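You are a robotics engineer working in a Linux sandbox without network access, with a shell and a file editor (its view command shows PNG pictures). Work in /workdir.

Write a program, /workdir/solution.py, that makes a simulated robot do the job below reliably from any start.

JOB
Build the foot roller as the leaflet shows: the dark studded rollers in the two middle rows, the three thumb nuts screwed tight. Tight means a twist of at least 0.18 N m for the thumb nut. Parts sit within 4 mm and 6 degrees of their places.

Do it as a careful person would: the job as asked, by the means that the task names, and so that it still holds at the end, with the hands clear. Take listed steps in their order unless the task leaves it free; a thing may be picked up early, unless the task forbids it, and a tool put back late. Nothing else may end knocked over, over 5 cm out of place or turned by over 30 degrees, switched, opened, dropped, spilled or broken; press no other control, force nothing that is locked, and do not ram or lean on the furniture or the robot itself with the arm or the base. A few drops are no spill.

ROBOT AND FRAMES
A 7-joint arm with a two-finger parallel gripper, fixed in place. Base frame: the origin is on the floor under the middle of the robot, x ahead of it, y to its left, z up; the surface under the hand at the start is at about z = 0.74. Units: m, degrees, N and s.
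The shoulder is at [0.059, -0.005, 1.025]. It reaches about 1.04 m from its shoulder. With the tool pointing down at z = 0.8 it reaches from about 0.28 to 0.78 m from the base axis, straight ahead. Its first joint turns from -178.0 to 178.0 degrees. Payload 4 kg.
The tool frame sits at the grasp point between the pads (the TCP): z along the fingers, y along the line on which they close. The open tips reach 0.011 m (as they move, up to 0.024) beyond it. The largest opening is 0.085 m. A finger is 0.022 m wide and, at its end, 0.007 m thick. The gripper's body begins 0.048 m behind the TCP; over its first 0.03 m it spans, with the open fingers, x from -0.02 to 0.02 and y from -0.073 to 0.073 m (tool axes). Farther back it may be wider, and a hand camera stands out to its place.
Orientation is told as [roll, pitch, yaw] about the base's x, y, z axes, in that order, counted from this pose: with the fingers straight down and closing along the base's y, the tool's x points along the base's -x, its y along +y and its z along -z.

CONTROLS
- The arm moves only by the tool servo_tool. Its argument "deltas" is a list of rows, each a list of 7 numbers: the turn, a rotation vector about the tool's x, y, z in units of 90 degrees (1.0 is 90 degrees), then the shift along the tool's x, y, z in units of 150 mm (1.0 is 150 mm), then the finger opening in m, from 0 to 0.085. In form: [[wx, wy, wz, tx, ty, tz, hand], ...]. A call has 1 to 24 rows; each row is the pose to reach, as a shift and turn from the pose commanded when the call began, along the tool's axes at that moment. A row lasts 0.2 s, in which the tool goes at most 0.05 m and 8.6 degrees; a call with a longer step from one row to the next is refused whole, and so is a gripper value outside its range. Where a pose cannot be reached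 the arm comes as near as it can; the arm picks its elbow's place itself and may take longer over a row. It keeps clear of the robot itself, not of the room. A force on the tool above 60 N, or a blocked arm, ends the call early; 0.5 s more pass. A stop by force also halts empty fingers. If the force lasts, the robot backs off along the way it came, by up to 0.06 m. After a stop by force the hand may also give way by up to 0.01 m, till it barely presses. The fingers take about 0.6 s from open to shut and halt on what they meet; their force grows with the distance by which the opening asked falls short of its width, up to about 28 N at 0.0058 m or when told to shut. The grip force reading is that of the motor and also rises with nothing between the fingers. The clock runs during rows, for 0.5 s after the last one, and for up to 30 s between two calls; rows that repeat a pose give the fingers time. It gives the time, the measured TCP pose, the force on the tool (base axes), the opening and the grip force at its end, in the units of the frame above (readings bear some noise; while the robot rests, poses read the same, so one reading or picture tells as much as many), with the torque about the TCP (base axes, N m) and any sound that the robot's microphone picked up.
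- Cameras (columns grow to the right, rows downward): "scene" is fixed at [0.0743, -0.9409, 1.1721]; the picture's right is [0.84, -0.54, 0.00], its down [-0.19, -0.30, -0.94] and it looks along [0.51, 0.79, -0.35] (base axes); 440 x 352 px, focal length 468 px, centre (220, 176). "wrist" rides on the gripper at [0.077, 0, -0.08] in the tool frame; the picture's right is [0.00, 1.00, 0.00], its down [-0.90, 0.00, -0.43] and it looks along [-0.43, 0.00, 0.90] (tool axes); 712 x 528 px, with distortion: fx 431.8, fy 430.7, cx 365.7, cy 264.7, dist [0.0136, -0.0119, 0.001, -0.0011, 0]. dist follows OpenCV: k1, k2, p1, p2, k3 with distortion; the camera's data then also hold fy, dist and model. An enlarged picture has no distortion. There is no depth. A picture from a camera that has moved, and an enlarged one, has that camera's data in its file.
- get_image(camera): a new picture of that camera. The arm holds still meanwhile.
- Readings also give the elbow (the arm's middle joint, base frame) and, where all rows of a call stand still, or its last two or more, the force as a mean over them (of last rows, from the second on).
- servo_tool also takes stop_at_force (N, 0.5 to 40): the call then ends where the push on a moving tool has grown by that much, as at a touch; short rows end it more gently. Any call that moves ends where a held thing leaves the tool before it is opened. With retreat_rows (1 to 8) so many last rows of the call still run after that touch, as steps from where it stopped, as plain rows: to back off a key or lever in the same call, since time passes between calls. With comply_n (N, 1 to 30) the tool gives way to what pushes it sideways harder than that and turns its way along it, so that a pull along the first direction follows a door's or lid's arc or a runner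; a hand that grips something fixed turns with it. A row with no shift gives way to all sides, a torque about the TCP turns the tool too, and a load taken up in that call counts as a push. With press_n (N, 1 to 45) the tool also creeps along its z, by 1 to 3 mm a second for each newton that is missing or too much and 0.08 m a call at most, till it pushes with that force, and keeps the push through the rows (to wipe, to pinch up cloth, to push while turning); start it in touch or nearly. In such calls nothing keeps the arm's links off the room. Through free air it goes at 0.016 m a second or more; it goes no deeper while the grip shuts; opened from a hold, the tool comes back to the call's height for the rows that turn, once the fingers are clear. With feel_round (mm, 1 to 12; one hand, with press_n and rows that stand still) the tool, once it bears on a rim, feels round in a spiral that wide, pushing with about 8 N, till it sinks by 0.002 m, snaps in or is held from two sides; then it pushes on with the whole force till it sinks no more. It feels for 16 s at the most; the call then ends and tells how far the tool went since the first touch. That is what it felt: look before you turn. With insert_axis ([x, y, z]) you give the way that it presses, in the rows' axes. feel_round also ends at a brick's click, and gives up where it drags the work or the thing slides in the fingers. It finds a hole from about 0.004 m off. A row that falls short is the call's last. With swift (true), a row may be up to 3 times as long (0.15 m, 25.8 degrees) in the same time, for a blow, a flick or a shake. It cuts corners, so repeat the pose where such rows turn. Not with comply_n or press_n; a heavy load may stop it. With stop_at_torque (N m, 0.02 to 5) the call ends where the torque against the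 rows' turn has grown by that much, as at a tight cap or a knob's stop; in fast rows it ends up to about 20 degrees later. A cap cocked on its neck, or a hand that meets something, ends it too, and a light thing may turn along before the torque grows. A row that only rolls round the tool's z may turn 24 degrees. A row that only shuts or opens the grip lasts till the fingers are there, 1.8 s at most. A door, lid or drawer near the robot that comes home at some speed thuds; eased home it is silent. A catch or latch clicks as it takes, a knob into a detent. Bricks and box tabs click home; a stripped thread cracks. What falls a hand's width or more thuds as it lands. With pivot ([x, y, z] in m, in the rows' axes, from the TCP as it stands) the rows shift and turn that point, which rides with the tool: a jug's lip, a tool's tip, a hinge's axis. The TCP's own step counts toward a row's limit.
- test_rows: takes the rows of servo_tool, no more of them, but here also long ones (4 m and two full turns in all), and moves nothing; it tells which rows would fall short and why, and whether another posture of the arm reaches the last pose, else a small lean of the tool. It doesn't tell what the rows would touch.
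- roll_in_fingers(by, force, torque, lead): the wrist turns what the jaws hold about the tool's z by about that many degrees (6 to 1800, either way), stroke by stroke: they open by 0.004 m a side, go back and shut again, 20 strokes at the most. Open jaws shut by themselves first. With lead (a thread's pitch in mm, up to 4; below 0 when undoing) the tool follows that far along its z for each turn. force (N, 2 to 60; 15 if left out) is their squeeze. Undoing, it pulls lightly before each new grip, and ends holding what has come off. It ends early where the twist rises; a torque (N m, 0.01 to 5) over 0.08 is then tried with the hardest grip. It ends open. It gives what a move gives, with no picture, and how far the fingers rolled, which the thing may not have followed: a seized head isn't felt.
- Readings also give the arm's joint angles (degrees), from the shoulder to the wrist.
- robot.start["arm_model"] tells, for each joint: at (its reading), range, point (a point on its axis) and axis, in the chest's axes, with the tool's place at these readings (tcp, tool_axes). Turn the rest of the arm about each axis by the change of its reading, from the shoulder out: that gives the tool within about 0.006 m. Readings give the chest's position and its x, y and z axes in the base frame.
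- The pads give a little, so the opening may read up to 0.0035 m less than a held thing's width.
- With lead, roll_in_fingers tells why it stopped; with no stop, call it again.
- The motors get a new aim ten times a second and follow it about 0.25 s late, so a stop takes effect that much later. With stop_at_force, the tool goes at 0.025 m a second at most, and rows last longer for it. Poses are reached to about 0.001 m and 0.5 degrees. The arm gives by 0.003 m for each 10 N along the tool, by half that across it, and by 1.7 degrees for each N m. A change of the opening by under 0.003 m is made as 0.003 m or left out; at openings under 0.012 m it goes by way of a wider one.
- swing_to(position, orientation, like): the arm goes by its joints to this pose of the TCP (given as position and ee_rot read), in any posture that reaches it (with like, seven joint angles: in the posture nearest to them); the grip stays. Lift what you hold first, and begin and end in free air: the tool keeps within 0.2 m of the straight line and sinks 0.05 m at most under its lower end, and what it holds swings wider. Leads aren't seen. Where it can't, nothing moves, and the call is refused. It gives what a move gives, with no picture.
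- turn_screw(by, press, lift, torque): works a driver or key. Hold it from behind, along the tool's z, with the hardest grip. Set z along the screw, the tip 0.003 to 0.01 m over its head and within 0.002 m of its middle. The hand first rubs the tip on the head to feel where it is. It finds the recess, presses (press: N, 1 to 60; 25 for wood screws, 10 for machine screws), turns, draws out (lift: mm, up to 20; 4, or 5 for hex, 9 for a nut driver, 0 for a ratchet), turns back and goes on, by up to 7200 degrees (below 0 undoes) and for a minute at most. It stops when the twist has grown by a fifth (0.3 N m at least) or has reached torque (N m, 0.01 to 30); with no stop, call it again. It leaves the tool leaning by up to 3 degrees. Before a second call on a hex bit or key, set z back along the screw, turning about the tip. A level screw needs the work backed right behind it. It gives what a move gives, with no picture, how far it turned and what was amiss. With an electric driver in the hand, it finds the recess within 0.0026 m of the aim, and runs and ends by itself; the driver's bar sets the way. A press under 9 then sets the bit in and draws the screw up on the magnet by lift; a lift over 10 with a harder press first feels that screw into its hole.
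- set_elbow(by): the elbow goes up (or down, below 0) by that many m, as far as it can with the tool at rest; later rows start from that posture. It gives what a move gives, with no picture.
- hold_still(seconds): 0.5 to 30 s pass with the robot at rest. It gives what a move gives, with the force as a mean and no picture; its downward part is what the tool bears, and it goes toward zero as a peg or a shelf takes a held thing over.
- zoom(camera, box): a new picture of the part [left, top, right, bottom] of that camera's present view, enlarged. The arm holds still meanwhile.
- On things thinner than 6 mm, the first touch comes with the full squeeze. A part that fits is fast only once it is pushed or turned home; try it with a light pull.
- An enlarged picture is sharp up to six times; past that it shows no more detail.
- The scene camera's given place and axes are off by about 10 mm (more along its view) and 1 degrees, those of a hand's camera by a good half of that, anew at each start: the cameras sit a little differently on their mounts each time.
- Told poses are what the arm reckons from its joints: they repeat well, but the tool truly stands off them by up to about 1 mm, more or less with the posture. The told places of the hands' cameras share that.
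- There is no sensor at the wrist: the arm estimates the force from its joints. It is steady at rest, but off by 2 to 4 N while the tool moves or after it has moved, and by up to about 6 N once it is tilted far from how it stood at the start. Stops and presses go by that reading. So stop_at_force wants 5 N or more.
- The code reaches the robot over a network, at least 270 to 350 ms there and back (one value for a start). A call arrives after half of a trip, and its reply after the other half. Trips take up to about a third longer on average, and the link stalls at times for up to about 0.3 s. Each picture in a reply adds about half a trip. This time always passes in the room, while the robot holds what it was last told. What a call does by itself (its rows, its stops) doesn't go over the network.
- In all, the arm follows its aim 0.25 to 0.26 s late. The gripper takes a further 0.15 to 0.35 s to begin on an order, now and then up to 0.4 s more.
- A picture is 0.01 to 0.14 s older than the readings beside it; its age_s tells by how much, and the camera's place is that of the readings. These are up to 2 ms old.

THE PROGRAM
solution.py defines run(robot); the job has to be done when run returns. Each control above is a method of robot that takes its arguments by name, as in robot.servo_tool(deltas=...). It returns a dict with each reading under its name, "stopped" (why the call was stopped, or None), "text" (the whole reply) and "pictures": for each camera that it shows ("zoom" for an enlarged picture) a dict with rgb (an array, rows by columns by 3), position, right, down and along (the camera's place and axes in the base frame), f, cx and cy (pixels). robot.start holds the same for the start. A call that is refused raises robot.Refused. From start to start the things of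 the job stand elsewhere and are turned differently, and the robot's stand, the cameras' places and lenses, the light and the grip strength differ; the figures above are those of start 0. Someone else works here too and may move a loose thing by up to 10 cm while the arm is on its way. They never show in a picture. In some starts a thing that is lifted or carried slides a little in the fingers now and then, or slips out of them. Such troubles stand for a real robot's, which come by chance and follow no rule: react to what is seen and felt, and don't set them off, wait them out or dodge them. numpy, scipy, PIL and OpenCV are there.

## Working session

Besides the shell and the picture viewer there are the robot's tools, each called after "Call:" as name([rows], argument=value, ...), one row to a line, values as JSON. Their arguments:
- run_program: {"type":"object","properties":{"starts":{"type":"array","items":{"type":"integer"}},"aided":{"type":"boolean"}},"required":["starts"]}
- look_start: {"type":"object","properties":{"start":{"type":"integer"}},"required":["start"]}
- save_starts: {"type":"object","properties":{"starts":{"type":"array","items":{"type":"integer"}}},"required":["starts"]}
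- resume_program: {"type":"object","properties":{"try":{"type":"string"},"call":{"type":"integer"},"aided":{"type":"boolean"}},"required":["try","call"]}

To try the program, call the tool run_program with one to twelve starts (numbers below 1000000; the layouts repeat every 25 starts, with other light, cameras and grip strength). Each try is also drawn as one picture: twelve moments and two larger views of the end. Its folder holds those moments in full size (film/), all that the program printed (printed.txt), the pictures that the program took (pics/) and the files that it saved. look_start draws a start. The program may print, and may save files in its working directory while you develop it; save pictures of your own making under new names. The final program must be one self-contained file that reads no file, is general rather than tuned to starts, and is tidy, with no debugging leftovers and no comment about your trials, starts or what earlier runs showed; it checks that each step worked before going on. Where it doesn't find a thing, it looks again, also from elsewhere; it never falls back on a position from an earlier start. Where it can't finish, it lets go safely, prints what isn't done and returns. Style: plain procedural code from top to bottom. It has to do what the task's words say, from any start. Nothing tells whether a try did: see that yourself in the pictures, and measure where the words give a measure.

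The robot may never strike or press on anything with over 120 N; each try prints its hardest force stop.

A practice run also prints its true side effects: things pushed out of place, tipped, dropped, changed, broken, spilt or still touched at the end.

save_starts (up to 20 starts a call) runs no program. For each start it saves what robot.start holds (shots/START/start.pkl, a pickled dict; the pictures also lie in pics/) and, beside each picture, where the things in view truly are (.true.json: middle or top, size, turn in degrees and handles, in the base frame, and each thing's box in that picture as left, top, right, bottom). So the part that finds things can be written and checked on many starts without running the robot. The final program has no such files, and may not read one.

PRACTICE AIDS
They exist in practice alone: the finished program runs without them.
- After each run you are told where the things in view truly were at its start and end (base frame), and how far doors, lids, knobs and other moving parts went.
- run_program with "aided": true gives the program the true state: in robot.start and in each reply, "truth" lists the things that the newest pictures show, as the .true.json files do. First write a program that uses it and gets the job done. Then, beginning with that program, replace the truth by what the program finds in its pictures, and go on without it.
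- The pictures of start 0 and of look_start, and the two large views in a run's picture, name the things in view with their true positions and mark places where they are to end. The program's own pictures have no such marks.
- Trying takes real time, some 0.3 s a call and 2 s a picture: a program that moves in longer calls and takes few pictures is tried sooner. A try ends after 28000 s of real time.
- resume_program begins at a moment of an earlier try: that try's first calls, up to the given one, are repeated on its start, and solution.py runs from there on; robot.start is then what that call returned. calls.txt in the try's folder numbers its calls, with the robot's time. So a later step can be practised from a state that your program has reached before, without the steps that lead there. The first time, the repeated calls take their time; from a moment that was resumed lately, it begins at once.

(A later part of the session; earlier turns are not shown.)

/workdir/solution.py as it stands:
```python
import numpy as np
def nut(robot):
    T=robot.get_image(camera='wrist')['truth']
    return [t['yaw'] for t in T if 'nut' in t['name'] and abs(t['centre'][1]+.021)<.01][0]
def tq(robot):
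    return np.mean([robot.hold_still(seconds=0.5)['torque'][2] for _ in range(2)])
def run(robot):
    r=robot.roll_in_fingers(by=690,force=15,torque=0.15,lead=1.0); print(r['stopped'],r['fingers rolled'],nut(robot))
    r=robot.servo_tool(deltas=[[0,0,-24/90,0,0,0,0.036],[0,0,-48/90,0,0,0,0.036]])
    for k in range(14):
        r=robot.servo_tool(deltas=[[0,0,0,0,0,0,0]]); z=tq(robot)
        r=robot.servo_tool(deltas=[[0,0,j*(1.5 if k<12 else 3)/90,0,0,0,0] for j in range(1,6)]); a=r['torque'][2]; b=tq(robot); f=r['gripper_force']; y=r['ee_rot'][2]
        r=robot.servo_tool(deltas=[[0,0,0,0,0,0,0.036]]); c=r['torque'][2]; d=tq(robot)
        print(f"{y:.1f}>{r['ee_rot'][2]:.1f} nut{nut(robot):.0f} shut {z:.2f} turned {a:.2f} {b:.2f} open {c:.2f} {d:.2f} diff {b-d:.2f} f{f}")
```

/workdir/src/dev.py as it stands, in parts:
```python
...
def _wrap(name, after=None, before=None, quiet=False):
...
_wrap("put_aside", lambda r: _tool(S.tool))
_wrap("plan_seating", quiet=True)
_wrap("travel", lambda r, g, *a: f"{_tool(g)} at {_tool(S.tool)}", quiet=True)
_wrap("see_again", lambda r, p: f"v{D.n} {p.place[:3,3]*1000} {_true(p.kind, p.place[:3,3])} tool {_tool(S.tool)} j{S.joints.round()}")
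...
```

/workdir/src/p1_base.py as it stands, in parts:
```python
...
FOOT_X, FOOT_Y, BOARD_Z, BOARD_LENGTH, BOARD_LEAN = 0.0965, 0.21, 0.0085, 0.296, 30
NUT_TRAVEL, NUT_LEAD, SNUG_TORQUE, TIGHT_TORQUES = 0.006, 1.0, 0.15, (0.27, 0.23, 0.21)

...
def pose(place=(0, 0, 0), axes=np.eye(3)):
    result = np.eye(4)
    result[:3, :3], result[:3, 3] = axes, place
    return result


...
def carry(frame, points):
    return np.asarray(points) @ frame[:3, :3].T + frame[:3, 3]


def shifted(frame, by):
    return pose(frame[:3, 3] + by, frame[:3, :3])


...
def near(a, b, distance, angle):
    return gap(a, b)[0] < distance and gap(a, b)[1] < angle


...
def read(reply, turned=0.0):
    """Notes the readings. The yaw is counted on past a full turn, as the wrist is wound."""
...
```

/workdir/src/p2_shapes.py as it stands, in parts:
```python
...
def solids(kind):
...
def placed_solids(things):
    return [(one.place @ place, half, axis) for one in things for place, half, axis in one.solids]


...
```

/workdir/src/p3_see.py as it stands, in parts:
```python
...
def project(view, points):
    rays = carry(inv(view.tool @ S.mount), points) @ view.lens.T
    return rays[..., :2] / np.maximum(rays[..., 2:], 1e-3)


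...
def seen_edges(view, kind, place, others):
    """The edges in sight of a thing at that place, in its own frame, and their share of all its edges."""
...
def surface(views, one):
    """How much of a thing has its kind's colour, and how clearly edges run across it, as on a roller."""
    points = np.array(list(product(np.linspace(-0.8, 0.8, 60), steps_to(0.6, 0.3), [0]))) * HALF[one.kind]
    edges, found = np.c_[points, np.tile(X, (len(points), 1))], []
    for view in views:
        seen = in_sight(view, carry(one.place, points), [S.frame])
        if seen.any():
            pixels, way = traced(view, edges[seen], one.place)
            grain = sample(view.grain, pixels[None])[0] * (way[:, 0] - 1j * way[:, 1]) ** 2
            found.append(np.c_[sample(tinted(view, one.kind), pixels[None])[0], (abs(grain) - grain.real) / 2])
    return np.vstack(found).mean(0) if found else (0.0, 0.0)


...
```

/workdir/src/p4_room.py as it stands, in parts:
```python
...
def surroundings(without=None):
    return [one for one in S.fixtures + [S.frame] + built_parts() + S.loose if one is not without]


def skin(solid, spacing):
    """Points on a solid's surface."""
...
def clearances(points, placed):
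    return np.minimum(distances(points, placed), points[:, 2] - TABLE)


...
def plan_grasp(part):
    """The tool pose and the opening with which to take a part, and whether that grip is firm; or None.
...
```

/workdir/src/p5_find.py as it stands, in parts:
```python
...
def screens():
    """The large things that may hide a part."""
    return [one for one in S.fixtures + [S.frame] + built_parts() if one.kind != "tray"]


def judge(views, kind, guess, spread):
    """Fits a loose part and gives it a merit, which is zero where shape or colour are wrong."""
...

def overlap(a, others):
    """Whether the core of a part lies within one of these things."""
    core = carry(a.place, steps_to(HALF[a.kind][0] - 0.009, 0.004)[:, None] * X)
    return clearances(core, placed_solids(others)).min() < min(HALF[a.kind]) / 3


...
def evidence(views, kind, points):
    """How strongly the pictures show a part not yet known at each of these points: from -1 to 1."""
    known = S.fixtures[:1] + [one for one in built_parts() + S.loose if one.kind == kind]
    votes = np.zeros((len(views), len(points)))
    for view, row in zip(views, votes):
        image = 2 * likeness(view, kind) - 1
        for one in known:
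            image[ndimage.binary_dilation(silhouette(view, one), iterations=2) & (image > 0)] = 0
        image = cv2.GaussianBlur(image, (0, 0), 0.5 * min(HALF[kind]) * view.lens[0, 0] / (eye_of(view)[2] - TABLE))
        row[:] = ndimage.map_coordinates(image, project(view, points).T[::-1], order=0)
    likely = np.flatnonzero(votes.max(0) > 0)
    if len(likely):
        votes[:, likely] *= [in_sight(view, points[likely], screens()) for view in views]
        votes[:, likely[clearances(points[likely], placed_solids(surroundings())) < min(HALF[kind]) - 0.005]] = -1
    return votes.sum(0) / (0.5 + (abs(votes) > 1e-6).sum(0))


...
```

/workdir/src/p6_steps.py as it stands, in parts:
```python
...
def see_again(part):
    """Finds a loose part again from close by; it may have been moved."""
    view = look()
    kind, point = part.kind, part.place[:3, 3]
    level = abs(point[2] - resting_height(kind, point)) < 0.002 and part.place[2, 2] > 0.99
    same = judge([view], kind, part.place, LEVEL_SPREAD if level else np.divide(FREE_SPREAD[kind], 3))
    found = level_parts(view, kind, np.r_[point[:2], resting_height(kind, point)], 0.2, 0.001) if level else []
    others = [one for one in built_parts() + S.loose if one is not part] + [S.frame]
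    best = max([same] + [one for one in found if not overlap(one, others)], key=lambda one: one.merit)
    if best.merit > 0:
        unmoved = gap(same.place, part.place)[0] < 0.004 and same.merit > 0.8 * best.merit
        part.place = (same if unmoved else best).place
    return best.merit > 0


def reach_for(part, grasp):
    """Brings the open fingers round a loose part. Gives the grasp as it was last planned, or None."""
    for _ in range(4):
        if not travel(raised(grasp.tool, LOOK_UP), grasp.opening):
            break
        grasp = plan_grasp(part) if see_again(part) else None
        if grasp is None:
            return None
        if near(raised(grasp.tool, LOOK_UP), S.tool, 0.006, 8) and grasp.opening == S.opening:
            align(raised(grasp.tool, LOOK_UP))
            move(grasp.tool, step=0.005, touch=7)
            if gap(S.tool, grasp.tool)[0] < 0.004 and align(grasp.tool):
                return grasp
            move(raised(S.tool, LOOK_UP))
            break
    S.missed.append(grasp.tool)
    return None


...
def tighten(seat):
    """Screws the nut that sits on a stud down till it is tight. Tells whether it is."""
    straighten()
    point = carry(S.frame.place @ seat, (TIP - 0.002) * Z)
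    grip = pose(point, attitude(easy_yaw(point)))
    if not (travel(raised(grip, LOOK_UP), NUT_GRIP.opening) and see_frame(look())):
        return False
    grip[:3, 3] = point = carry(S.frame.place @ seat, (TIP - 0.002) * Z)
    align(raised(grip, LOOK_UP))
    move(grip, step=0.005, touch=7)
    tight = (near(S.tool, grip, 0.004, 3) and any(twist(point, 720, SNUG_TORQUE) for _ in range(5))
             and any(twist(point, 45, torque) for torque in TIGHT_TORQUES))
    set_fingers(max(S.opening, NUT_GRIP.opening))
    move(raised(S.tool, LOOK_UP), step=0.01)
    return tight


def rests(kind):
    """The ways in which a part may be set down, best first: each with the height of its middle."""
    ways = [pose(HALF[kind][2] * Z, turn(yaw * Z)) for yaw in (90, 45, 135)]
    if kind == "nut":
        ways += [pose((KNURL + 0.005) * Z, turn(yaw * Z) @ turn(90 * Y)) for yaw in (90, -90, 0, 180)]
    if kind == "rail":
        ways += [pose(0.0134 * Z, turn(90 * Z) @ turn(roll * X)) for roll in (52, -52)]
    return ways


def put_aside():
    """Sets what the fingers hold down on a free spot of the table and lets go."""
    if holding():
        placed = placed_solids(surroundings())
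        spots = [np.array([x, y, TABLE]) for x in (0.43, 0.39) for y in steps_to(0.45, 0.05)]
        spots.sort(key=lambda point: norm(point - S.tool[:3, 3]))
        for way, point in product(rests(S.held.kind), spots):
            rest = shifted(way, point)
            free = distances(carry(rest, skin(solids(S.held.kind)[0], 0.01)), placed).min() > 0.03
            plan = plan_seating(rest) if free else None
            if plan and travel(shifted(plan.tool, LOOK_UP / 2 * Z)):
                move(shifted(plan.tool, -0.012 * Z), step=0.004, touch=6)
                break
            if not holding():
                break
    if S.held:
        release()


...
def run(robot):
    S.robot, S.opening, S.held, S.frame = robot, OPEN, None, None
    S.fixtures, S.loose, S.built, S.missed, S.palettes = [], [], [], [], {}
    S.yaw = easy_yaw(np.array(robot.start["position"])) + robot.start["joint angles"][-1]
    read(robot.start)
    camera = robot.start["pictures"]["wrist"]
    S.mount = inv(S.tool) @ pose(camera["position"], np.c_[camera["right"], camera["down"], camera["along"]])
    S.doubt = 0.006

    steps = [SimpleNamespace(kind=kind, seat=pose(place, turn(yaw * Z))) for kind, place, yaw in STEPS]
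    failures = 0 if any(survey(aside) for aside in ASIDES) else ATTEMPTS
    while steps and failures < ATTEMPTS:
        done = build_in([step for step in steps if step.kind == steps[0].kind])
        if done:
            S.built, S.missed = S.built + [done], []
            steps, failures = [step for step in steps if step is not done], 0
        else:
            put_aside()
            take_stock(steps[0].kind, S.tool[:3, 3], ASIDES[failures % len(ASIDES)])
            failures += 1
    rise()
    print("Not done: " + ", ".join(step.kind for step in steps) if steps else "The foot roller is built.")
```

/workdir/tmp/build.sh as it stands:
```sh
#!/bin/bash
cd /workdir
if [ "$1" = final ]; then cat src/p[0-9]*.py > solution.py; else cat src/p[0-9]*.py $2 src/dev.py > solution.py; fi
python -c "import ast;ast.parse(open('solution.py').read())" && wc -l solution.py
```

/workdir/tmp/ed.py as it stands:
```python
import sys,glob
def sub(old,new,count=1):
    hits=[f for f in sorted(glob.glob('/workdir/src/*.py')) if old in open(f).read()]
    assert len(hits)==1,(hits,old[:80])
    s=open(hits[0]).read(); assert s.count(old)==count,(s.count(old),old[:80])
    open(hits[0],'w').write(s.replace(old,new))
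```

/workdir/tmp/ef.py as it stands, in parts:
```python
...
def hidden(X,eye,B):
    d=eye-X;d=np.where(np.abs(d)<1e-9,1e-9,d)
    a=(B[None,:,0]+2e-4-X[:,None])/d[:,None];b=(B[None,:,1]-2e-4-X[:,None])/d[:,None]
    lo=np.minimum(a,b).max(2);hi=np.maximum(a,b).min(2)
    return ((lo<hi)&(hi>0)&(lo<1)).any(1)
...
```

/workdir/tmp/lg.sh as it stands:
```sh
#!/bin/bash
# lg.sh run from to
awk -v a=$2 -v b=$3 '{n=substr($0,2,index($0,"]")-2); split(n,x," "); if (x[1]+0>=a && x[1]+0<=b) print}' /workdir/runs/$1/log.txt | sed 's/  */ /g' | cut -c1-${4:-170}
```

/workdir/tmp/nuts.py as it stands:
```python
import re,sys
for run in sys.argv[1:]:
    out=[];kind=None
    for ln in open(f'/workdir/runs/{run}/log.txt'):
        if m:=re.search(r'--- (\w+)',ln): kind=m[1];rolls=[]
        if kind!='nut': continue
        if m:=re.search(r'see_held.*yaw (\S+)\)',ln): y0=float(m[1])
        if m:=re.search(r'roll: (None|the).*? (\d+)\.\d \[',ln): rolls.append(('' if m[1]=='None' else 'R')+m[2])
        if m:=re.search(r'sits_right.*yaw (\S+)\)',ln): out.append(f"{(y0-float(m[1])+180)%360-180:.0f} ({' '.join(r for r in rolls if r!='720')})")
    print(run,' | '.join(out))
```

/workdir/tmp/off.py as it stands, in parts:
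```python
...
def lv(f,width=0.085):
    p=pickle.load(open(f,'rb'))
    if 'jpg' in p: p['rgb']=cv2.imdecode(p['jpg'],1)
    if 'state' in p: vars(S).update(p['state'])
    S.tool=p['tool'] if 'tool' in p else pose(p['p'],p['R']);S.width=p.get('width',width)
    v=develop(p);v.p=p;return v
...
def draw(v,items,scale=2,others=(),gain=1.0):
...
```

Call:
resume_program(try="018_start29", call=430, aided=true)

```text
start 29: the program ran to its end; ended at 1117 s after 143 calls; force stops 0; side effects: none; picture: runs/021_start29/film.png
truly, at the start (base frame, m): foot roller frame middle [0.648, -0.139, 0.774], turned -90.0 degrees; ribbed roller middle [0.552, 0.204, 0.762], turned -90.0 degrees; ribbed roller middle [0.614, 0.076, 0.762], turned -90.0 degrees; studded roller middle [0.552, 0.076, 0.762], turned -90.0 degrees; studded roller middle [0.676, 0.204, 0.762], turned -90.0 degrees; studded roller middle [0.676, 0.076, 0.762], turned -90.0 degrees; studded roller middle [0.738, 0.076, 0.762], turned -90.0 degrees; ribbed roller middle [0.614, 0.204, 0.762], turned -90.0 degrees; ribbed roller middle [0.738, 0.204, 0.762], turned -90.0 degrees; cover rail middle [0.645, -0.35, 0.762], turned -90.0 degrees; cover rail middle [0.645, -0.402, 0.762], turned -90.0 degrees; cover rail middle [0.645, -0.454, 0.762], turned -90.0 degrees; thumb nut middle [0.488, -0.411, 0.748], turned 96.0 degrees; thumb nut middle [0.393, -0.174, 0.748], turned -148.0 degrees; thumb nut middle [0.858, -0.438, 0.748], turned 67.0 degrees; cover rail tray middle [0.645, -0.44, 0.748], turned -90.0 degrees
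truly, at the end (base frame, m): foot roller frame middle [0.648, -0.139, 0.774], turned -90.0 degrees; ribbed roller middle [0.571, -0.199, 0.773], turned -90.0 degrees; ribbed roller middle [0.57, -0.081, 0.773], turned -90.0 degrees; studded roller middle [0.623, -0.199, 0.773], turned -90.0 degrees; studded roller middle [0.674, -0.199, 0.773], turned -90.0 degrees; studded roller middle [0.622, -0.08, 0.773], turned -90.0 degrees; studded roller middle [0.674, -0.08, 0.773], turned -90.0 degrees; ribbed roller middle [0.727, -0.199, 0.773], turned -90.0 degrees; ribbed roller middle [0.727, -0.08, 0.773], turned -90.0 degrees; cover rail middle [0.648, -0.021, 0.789], turned -90.0 degrees; cover rail middle [0.649, -0.139, 0.789], turned -90.0 degrees; cover rail middle [0.649, -0.258, 0.789], turned -90.0 degrees; thumb nut middle [0.488, -0.411, 0.748], turned 96.0 degrees; thumb nut middle [0.648, -0.021, 0.807], turned -170.0 degrees; thumb nut middle [0.858, -0.438, 0.748], turned 67.0 degrees; roller tray middle [0.645, 0.14, 0.748], turned -90.0 degrees
None 690.0 -107.0
68.3>68.3 nut-115 shut 0.01 turned -0.21 -0.21 open -0.21 -0.21 diff -0.01 f25.9
60.6>60.6 nut-122 shut -0.18 turned 0.02 0.01 open 0.03 0.03 diff -0.02 f26.1
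53.3>53.3 nut-130 shut 0.04 turned -0.04 -0.05 open -0.06 -0.08 diff 0.03 f25.4
45.8>45.8 nut-137 shut -0.07 turned -0.18 -0.19 open -0.20 -0.20 diff 0.01 f25.8
38.5>38.0 nut-145 shut -0.18 turned -0.01 -0.01 open -0.09 -0.09 diff 0.08 f25.9
30.9>30.8 nut-152 shut -0.08 turned 0.01 -0.04 open -0.16 -0.17 diff 0.12 f25.7
23.6>23.3 nut-159 shut -0.18 turned 0.06 -0.05 open -0.13 -0.12 diff 0.07 f26.3
15.7>15.6 nut-161 shut -0.14 turned 0.09 0.01 open -0.08 -0.08 diff 0.08 f25.8
8.1>8.0 nut-161 shut -0.12 turned 0.00 -0.08 open -0.04 -0.03 diff -0.05 f25.9
1.0>0.8 nut-163 shut -0.04 turned -0.04 -0.08 open -0.16 -0.16 diff 0.08 f25.6
-6.4>-6.8 nut-169 shut -0.17 turned 0.24 0.08 open -0.04 -0.04 diff 0.12 f26.2
-14.0>-14.2 nut-169 shut 0.05 turned 0.13 0.04 open -0.08 -0.08 diff 0.13 f26.0
-29.3>-29.3 nut-170 shut 0.01 turned -0.06 -0.06 open -0.04 -0.04 diff -0.01 f25.5
-40.1>-40.2 nut-170 shut -0.10 turned 0.24 0.22 open 0.12 0.12 diff 0.10 f25.9
```

```bash
cd /workdir; tmp/lg.sh 018_start23 285 320 210 | uniq | head; cat tmp/t5.py | head -40
```

```text
[288 540] see_held True v35 slid [ 0.8 0.1 0.1 0. -0. 0.1] m 0.58/0.58 err [-0.7 0.3 1. ] (tilt 0 yaw -90.0) 
[288 540] see_frame True v35 [ 0.2 -0.2 0.1 -0. -0.1 0. ] m 0.59/0.59 err [-0.1 0.1 1. ] (tilt 0 yaw -90.0) 
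[294 551] press [-1.1, 1.1, 6.8] [0.7181, -0.1598, 0.7925]
[295 552] insert True [ 718. -159.8 792.5] y-90 l0 j[-19. 66. -18. 45. 17. 71. 96.] off [ 0.4 -0.1 0.6] 
[299 558] see_frame True v36 [-0. -0.1 0.1 0. 0.1 -0. ] m 0.62/0.62 err [-0.2 0.1 1. ] (tilt 0 yaw -90.0) 
[299 558] sits_right True [ 0.2 -0.2 0.4 -0.3 0.4 0.2] m 0.66 err [-0.2 0.5 0.5] (tilt 0 yaw -90.0) 
[299 558] --- rail [ 0. 119. 49.]
[305 569] see_again True v37 [ 489.3 -302. 750.4] err [-0.7 0. 0.4] (tilt 0 yaw 2.0) tool [ 487. -216.9 800.6] y-88 l20 j[-53. 52. -29. 85. 7. 58. 119.] 
[316 588] plan_seating None 
[316 588] insert False [ 485.6 -216.9 811.3] y-88 l20 j[-54. 51. -30. 86. 7. 59. 120.] off [-151.1 -321.6 0.8] 
exec(open('/workdir/tmp/off.py').read())
import json
def scene(st):
    TT=true_things(json.load(open(f'shots/{st}/pics/000_scene.true.json'))['things'])
    d=pickle.load(open(f'shots/{st}/start.pkl','rb'))
    for t in true_things(json.load(open(f'shots/{st}/pics/000_wrist.true.json'))['things']):
        if not any(t.kind==u.kind and gap(t.place,u.place)[0]<.005 for u in TT):TT.append(t)
    S.frame=[t for t in TT if t.kind=='frame'][0];S.built=[];S.held=None
    Ls=[t for t in TT if t.kind=='leaflet'];Rs=np.array([t.place[:3,3] for t in TT if t.kind in ROLLERS]);L=Ls[0].place if Ls else pose(Rs.mean(0)+[.2325,-.29,0])
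    L=pose([L[0,3]+.002,L[1,3],TABLE],turn(Z*heading(L[:3,0])))
    S.fixtures=[thing('leaflet',L)]+[tray(pose(carry(L,[-.2345,s*.29,0]),L[:3,:3]),.135,.13) for s in(-1,1)]
    S.loose=[t for t in TT if t.kind in GRIPS]
    for t in S.loose:
        t.place[2,3]=resting_height(t.kind,t.place[:3,3])
        if t.kind=='nut':t.place[:3,:3]=np.eye(3)
if __name__=='__main__':
  for st in map(int,sys.argv[1:]):
    scene(st);t0=time.time();out=[];n=len(S.loose)
    for kind,seat,yaw in STEPS:
        c=[p for p in S.loose if p.kind==kind]
        if not c: continue
        p=c[0];seat=pose(seat,turn(yaw*Z))
        S.tool=pose([.6,-.1,1],attitude(180));G=plan_grasp(p);g=G and G.tool
        if g is None: out.append(f'NOGRASP {kind}{p.place[:2,3]}');S.loose.remove(p) if 0 else S.loose.pop([q is p for q in S.loose].index(True));continue
        r=room([g],hand_skin(G.opening),placed_solids(surroundings(p)))
        S.loose=[q for q in S.loose if q is not p];S.tool=g;S.held=thing(kind,inv(g)@p.place)
        S.held.place[1,3]=0;s=plan_seating(S.frame.place@seat);s=s and [s.tool]
        y,l=yaw_and_lean(g[:3,:3]);lo=carry(g,hand_skin(.04)[:,:3])[:,2].min()-p.place[2,3]
        if s is None: out.append(f'NOSEAT {kind} {p.place[:3,3]} held {S.held.place[:3,3]} y{y:.0f} l{l} seat {(S.frame.place@seat)[:3,3]}');continue
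        r2=room([s[0]],hand_skin(GRIPS[kind].opening),placed_solids(surroundings()))
        if (kind=='nut' and (norm(l)>50 or r<.003 or lo>-.001 or G.opening>.04)) or r<.002 or r2<.002 : out.append(f'{kind[:3]}({p.place[0,3]:.2f},{p.place[1,3]:.2f}) y{y:.0f} l{norm(l):.0f} r{r*1000:.1f} t{lo*1000:.1f} s{stretch(g):.3f} o{G.opening:.2f} {G.firm}|y{yaw_and_lean(s[0][:3,:3])[0]:.0f} r{r2*1000:.1f}')
        S.built.append(SimpleNamespace(kind=kind,seat=seat))
    print(st,n,round(time.time()-t0),'; '.join(out))
```

```bash
cd /workdir; cat > tmp/e.py <<'EOF'
exec(open('/workdir/tmp/ed.py').read())
sub('''def overlap(a, others):''','''def bulk(things):
    """The solids of these things without their pins and studs."""
    return [solid for solid in placed_solids(things) if solid[2] is None or solid[1][1] > PIN + 1e-6]


def overlap(a, others):''')
sub('clearances(core, placed_solids(others))','clearances(core, bulk(others))')
sub('clearances(points[likely], placed_solids(surroundings()))','clearances(points[likely], bulk(surroundings()))')
sub('0.006, 1.0, 0.15, (0.27, 0.23, 0.21)','0.006, 1.0, 0.15, (0.27, 0.24, 0.22, 0.2, 0.2, 0.19, 0.18, 0.18)')
sub('''    tight = (near(S.tool, grip, 0.004, 3) and any(twist(point, 720, SNUG_TORQUE) for _ in range(5))
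             and any(twist(point, 45, torque) for torque in TIGHT_TORQUES))
''','''    snug = near(S.tool, grip, 0.004, 3) and any(twist(point, 720, SNUG_TORQUE) for _ in range(5))
    if snug and not any(twist(point, 45, torque) for torque in TIGHT_TORQUES):
        S.undone.append("a nut that is screwed down, but on which the fingers slip before it feels tight")
''')
sub('''    return tight
''','''    return snug
''')
sub('''"""Screws the nut that sits on a stud down till it is tight. Tells whether it is."""''','''"""Screws the nut that sits on a stud down and as tight as asked or as the grip allows. Tells whether it is down."""''')
sub('S.missed, S.palettes = [], [], [], [], {}','S.missed, S.undone, S.palettes = [], [], [], [], [], {}')
sub('''    print("Not done: " + ", ".join(step.kind for step in steps) if steps else "The foot roller is built.")''','''    S.undone += [f"the {step.kind} part at {step.seat[:2, 3].round(3)} in the frame" for step in steps]
    print("Not done: " + "; ".join(S.undone) if S.undone else "The foot roller is built.")''')
EOF
python tmp/e.py
cat > src/stress2.py <<'EOF'

# ---- dev only: pretends now and then that a check has failed
_R = np.random.default_rng(5); _seen = set()
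_sits, _twist = sits_right, twist
def sits_right(kind, seat):
    ok = _sits(kind, seat)
    if (kind, "s") not in _seen and len([p for p in S.built if p.kind == kind]) == 1:
        _seen.add((kind, "s")); return False
    return ok
_count = [0]
def twist(point, by, torque):
    _count[0] += 1
    if 2 <= _count[0] <= 5: return False
    return _twist(point, by, torque)
EOF
tmp/build.sh dev src/stress2.py
```

```text
1543 solution.py
```

Call:
run_program(starts=[16,33], aided=true)

```text
start 16: the program ran to its end; ended at 2517 s after 996 calls; force stops 0; side effects: none; picture: runs/022_start16/film.png
truly, at the start (base frame, m): foot roller frame middle [0.635, -0.046, 0.774], turned -92.0 degrees; ribbed roller middle [0.552, 0.304, 0.762], turned -90.0 degrees; ribbed roller middle [0.614, 0.176, 0.762], turned -90.0 degrees; studded roller middle [0.552, 0.176, 0.762], turned -90.0 degrees; studded roller middle [0.676, 0.304, 0.762], turned -90.0 degrees; studded roller middle [0.676, 0.176, 0.762], turned -90.0 degrees; studded roller middle [0.738, 0.176, 0.762], turned -90.0 degrees; ribbed roller middle [0.614, 0.304, 0.762], turned -90.0 degrees; ribbed roller middle [0.738, 0.304, 0.762], turned -90.0 degrees; cover rail middle [0.645, -0.25, 0.762], turned -90.0 degrees; cover rail middle [0.645, -0.302, 0.762], turned -90.0 degrees; cover rail middle [0.645, -0.354, 0.762], turned -90.0 degrees; thumb nut middle [0.495, -0.459, 0.748], turned 105.0 degrees; thumb nut middle [0.668, -0.446, 0.754], turned 26.0 degrees; thumb nut middle [0.75, -0.452, 0.754], turned 57.0 degrees; roller tray middle [0.645, 0.24, 0.748], turned -90.0 degrees
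truly, at the end (base frame, m): foot roller frame middle [0.635, -0.046, 0.774], turned -92.0 degrees; ribbed roller middle [0.555, -0.103, 0.773], turned -92.0 degrees; ribbed roller middle [0.559, 0.016, 0.773], turned -92.0 degrees; studded roller middle [0.611, 0.014, 0.773], turned -92.0 degrees; studded roller middle [0.659, -0.107, 0.773], turned -92.0 degrees; studded roller middle [0.663, 0.012, 0.773], turned -92.0 degrees; studded roller middle [0.607, -0.105, 0.773], turned -92.0 degrees; ribbed roller middle [0.712, -0.108, 0.773], turned -92.0 degrees; ribbed roller middle [0.715, 0.01, 0.773], turned -92.0 degrees; cover rail middle [0.639, 0.072, 0.789], turned -92.0 degrees; cover rail middle [0.635, -0.046, 0.789], turned -92.0 degrees; cover rail middle [0.632, -0.164, 0.789], turned -92.0 degrees; thumb nut middle [0.631, -0.165, 0.807], turned 84.0 degrees; thumb nut middle [0.639, 0.072, 0.807], turned 16.0 degrees; thumb nut middle [0.635, -0.046, 0.807], turned 40.0 degrees; foot roller leaflet middle [0.878, -0.05, 0.873], turned -90.0 degrees
The foot roller is built.
notes: travel@87 insert@87 sits_right@158 sits_right@367 sits_right@542 tighten@662 pick@755 sits_right@859 | pics 139 calls 996 cpu 201

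start 33: the program ran to its end; ended at 2487 s after 1131 calls; force stops 0; side effects: none; picture: runs/022_start33/film.png
truly, at the start (base frame, m): foot roller frame middle [0.64, -0.1, 0.774], turned -90.0 degrees; ribbed roller middle [0.552, 0.254, 0.762], turned -90.0 degrees; ribbed roller middle [0.614, 0.126, 0.762], turned -90.0 degrees; studded roller middle [0.552, 0.126, 0.762], turned -90.0 degrees; studded roller middle [0.676, 0.254, 0.762], turned -90.0 degrees; studded roller middle [0.676, 0.126, 0.762], turned -90.0 degrees; studded roller middle [0.738, 0.126, 0.762], turned -90.0 degrees; ribbed roller middle [0.614, 0.254, 0.762], turned -90.0 degrees; ribbed roller middle [0.738, 0.254, 0.762], turned -90.0 degrees; cover rail middle [0.645, -0.3, 0.762], turned -90.0 degrees; cover rail middle [0.645, -0.352, 0.762], turned -90.0 degrees; cover rail middle [0.645, -0.404, 0.762], turned -90.0 degrees; thumb nut middle [0.386, -0.241, 0.748], turned 74.0 degrees; thumb nut middle [0.726, -0.489, 0.754], turned -26.0 degrees; thumb nut middle [0.76, -0.573, 0.748], turned -67.0 degrees; roller tray middle [0.645, 0.19, 0.748], turned -90.0 degrees
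truly, at the end (base frame, m): foot roller frame middle [0.64, -0.1, 0.774], turned -90.0 degrees; ribbed roller middle [0.563, -0.159, 0.773], turned -90.0 degrees; ribbed roller middle [0.563, -0.04, 0.773], turned -90.0 degrees; studded roller middle [0.615, -0.159, 0.773], turned -90.0 degrees; studded roller middle [0.666, -0.159, 0.773], turned -90.0 degrees; studded roller middle [0.615, -0.04, 0.773], turned -90.0 degrees; studded roller middle [0.666, -0.041, 0.773], turned -90.0 degrees; ribbed roller middle [0.718, -0.159, 0.773], turned -90.0 degrees; ribbed roller middle [0.719, -0.04, 0.773], turned -90.0 degrees; cover rail middle [0.64, 0.019, 0.789], turned -90.0 degrees; cover rail middle [0.641, -0.1, 0.789], turned -90.0 degrees; cover rail middle [0.64, -0.218, 0.789], turned -90.0 degrees; thumb nut middle [0.64, 0.019, 0.807], turned 46.0 degrees; thumb nut middle [0.659, -0.244, 0.748], turned 103.0 degrees; thumb nut middle [0.76, -0.573, 0.748], turned -67.0 degrees; foot roller leaflet middle [0.878, -0.1, 0.873], turned -90.0 degrees
Not done: the nut part at [0. 0.] in the frame; the nut part at [ 0.  -0.1] in the frame
notes: sits_right@105 sits_right@303 sits_right@472 travel@531 insert@531 tighten@646 travel@730 insert@730 pick@787 pick@832 pick@875 pick@918 pick@961 pick@1004 pick@1047 pick@1090 | pics 208 calls 1131 cpu 300
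```

```bash
cd /workdir; tmp/lg.sh 022_start33 715 880 230 | uniq | grep -v "survey\|take_stock\|put_aside\|build_in" | head -30; python tmp/nuts.py 022_start16 022_start33
```

```text
[715 1569] roll: the twist at the wrist rose to the torque asked for 10.0 [0.6407, 0.0188, 0.8297] [0.2, -0.01, 0.12] 0.0384 
[716 1572] tighten True 
[718 1573] see_frame True v108 [-0.5 -0.2 -0.3 -0.1 -0. 0. ] m 0.52/0.52 err [ 1.4 -0.2 0.2] (tilt 0 yaw -90.0) 
[718 1573] sits_right True [ 0.5 -0.3 1.5 0.2 -0.1 0. ] m 0.62 err [ 0.5 -0.2 0.3] (tilt 0 yaw 46.0) 
[718 1573] --- nut [ 0. 0. 67.5]
[723 1584] see_again True v109 [ 726.2 -489.2 754.9] err [ 0.2 -0.2 0.9] (tilt 0 yaw -26.0) tool [ 718.7 -484. 809.4] y150 l44 j[-43. 61. -9. 70. -1. 6. 13.] 
[730 1600] STOP servo_tool in row 15: the held thing left the [0.6614, -0.2217, 0.8601] [-2.4, 2.4, -2.3] 0.0
[730 1600] travel False [633.4 -95.1 861.6] y147 l44 at [ 661.4 -221.7 860.1] y147 l44 
[730 1600] insert False [ 661.4 -221.7 860.1] y147 l44 j[ -2. 40. 18. 109. -18. -10. -3.] off [ 27.1 -126.8 22.5] 
[769 1675] examine None v119 at [ 647. -240.] -> nut[ 649.8 -244.8 753.7] ax[ 12. 47. -87.] zz-0.87 m0.72/0.53 err [0.8 0.2 0.7] (tilt 148 yaw 122.0) cpu8
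[769 1675] --- nut [ 0. 0. 67.5]
[774 1696] see_again True v120 [ 649.3 -244.9 754.1] err [0.3 0.1 1.1] (tilt 148 yaw 122.0) tool [ 642.8 -248.3 807.2] y91 l13 j[-10. 61. 44. 65. -53. 72. -32.] 
[777 1703] see_again True v121 [ 649.3 -245. 754.5] err [0.3 0. 1.5] (tilt 148 yaw 122.0) tool [ 649.6 -254. 811.8] y88 l8 j[ 2. 64. 56. 63. -44. 70. -47.] 
[787 1720] pick False w 0.0 [ 648.5 -253.3 782.3] y90 l8 firm False cpu6
[827 1798] examine None v131 at [ 654. -247.] -> nut[ 659.4 -243.7 748.5] ax[ 1. 2. -100.] zz-1.00 m0.59/0.45 err [0.4 0.3 0.5] (tilt 180 yaw 103.0) cpu8
[827 1798] --- nut [ 0. 0. 67.5]
[832 1820] see_again False v132 [ 659.4 -243.7 748.5] err [0.4 0.3 0.5] (tilt 180 yaw 103.0) tool [ 658.7 -245.8 799.9] y-90 l9 j[-21. 62. 15. 50. -22. 73. 126.] 
[832 1820] pick False w 0.0364 [ 658.7 -245.8 799.9] y-90 l9 firm False 
[870 1894] examine None v142 at [ 661. -247.] -> nut[ 659.2 -243.6 748.8] ax[ 1. 1. -100.] zz-1.00 m0.60/0.46 err [0.2 0.4 0.8] (tilt 180 yaw 103.0) cpu8
[870 1894] --- nut [ 0. 0. 67.5]
[875 1915] see_again False v143 [ 659.2 -243.6 748.8] err [0.2 0.4 0.8] (tilt 180 yaw 103.0) tool [ 659. -246.1 800.5] y-90 l10 j[-22. 63. 13. 48. -21. 76. 126.] 
[875 1915] pick False w 0.0364 [ 659. -246.1 800.5] y-90 l10 firm False 
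022_start16 17 (R21 45 45 R1) | 19 (R12 R2) | 20 (R1 45 45 R2) | 20 (R11 R33)
022_start33 27 (R2 R10)
```

```bash
cd /workdir; cat > tmp/d13.py <<'EOF'
exec(open('/workdir/tmp/off.py').read())
ims=[]
for n in (117,118,121,130,132,143):
    v=lv(f'runs/022_start33/v{n:03d}.pkl')
    t=[t for t in v.p['truth'] if 'nut' in t['name'] and abs(t['centre'][1]+.244)<.02]
    c=project(v,np.array(t[0]['centre'] if t else [.655,-.244,.75])).astype(int)
    im=draw(v,[],1); im=np.pad(im,((110,110),(110,110),(0,0)))[c[1]:c[1]+220,c[0]:c[0]+220]
    ims.append(cv2.resize(im,None,fx=1.5,fy=1.5))
    if n>=132:
        p=[q for q in S.loose if q.kind=='nut' and abs(q.place[1,3]+.244)<.02][0]
        s=judge([v],'nut',p.place,np.divide(FREE_SPREAD['nut'],3)); print(s.match,s.share,surface([v],s),s.place[:3,3])
cv2.imwrite('tmp/a.png',np.vstack([np.hstack(ims[:3]),np.hstack(ims[3:])]))
print([(f.kind,f.place[:2,3]) for f in S.fixtures])
EOF
OMP_NUM_THREADS=1 python tmp/d13.py
```

```text
0.5997873317138346 0.3383458646616541 [0.3  0.06] [ 0.66 -0.24  0.75]
0.5784944187068503 0.39849624060150374 [0.25 0.07] [ 0.66 -0.24  0.75]
[('leaflet', array([ 0.88, -0.1 ])), ('tray', array([0.65, 0.19])), ('tray', array([ 0.64, -0.39]))]
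```

View /workdir/tmp/a.png

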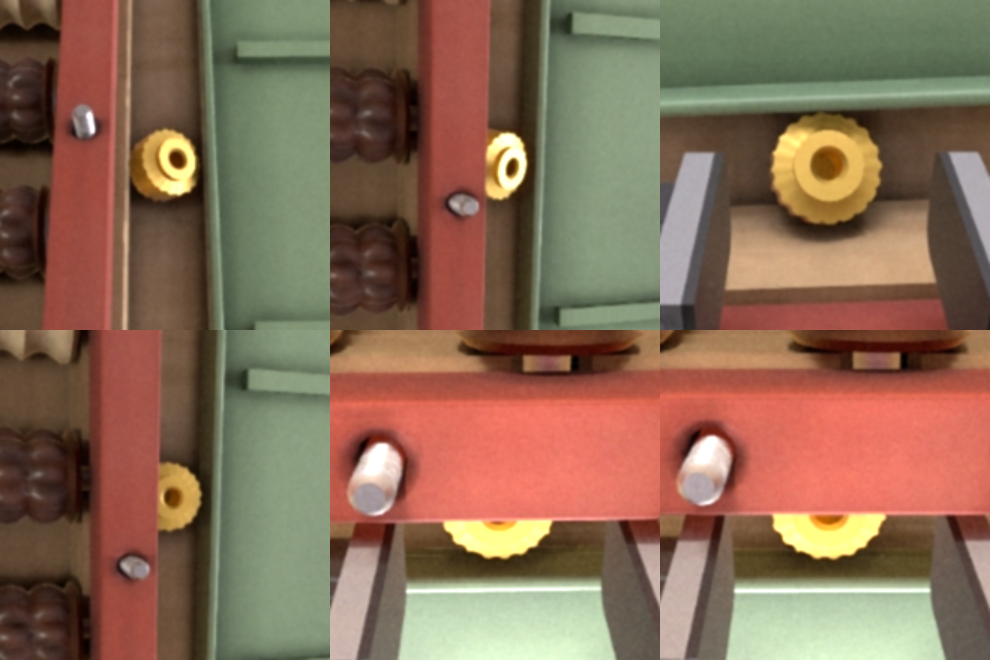

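```bash
cd /workdir; cat > tmp/e.py <<'EOF'
exec(open('/workdir/tmp/ed.py').read())
sub('carry(one.place, points), [S.frame])','carry(one.place, points), screens())')
sub('''        part.place = (same if unmoved else best).place
    return best.merit > 0
''','''        part.place = (same if unmoved else best).place
    return best.merit > 0 or seen_edges(view, kind, part.place, screens())[1] < 0.5
''')
sub('''"""Finds a loose part again from close by; it may have been moved."""''','''"""Finds a loose part again from close by; it may have been moved. Tells whether it is there, or hidden."""''')
sub('''        grasp = plan_grasp(part) if see_again(part) else None
        if grasp is None:
            return None
''','''        better = plan_grasp(part) if see_again(part) else None
        if better is None:
            break
        grasp = better
''')
sub('''def rests(kind):
    """The ways in which a part may be set down, best first: each with the height of its middle."""
''','''def rests():
    """The ways in which the held part may be set down, best first: each with the height of its middle."""
    kind, as_held = S.held.kind, pose(axes=(S.tool @ S.held.place)[:3, :3])
''')
sub('''for roll in (52, -52)]
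    return ways
''','''for roll in (52, -52)]
    return ways + [shifted(as_held, (0.003 - carry(as_held, skin(solids(kind)[0], 0.01))[:, 2].min()) * Z)]
''')
sub('product(rests(S.held.kind), spots)','product(rests(), spots)')
sub('''_wrap("plan_seating", quiet=True)
''','')
EOF
python tmp/e.py; tmp/build.sh dev src/stress.py
```

```text
1555 solution.py
```

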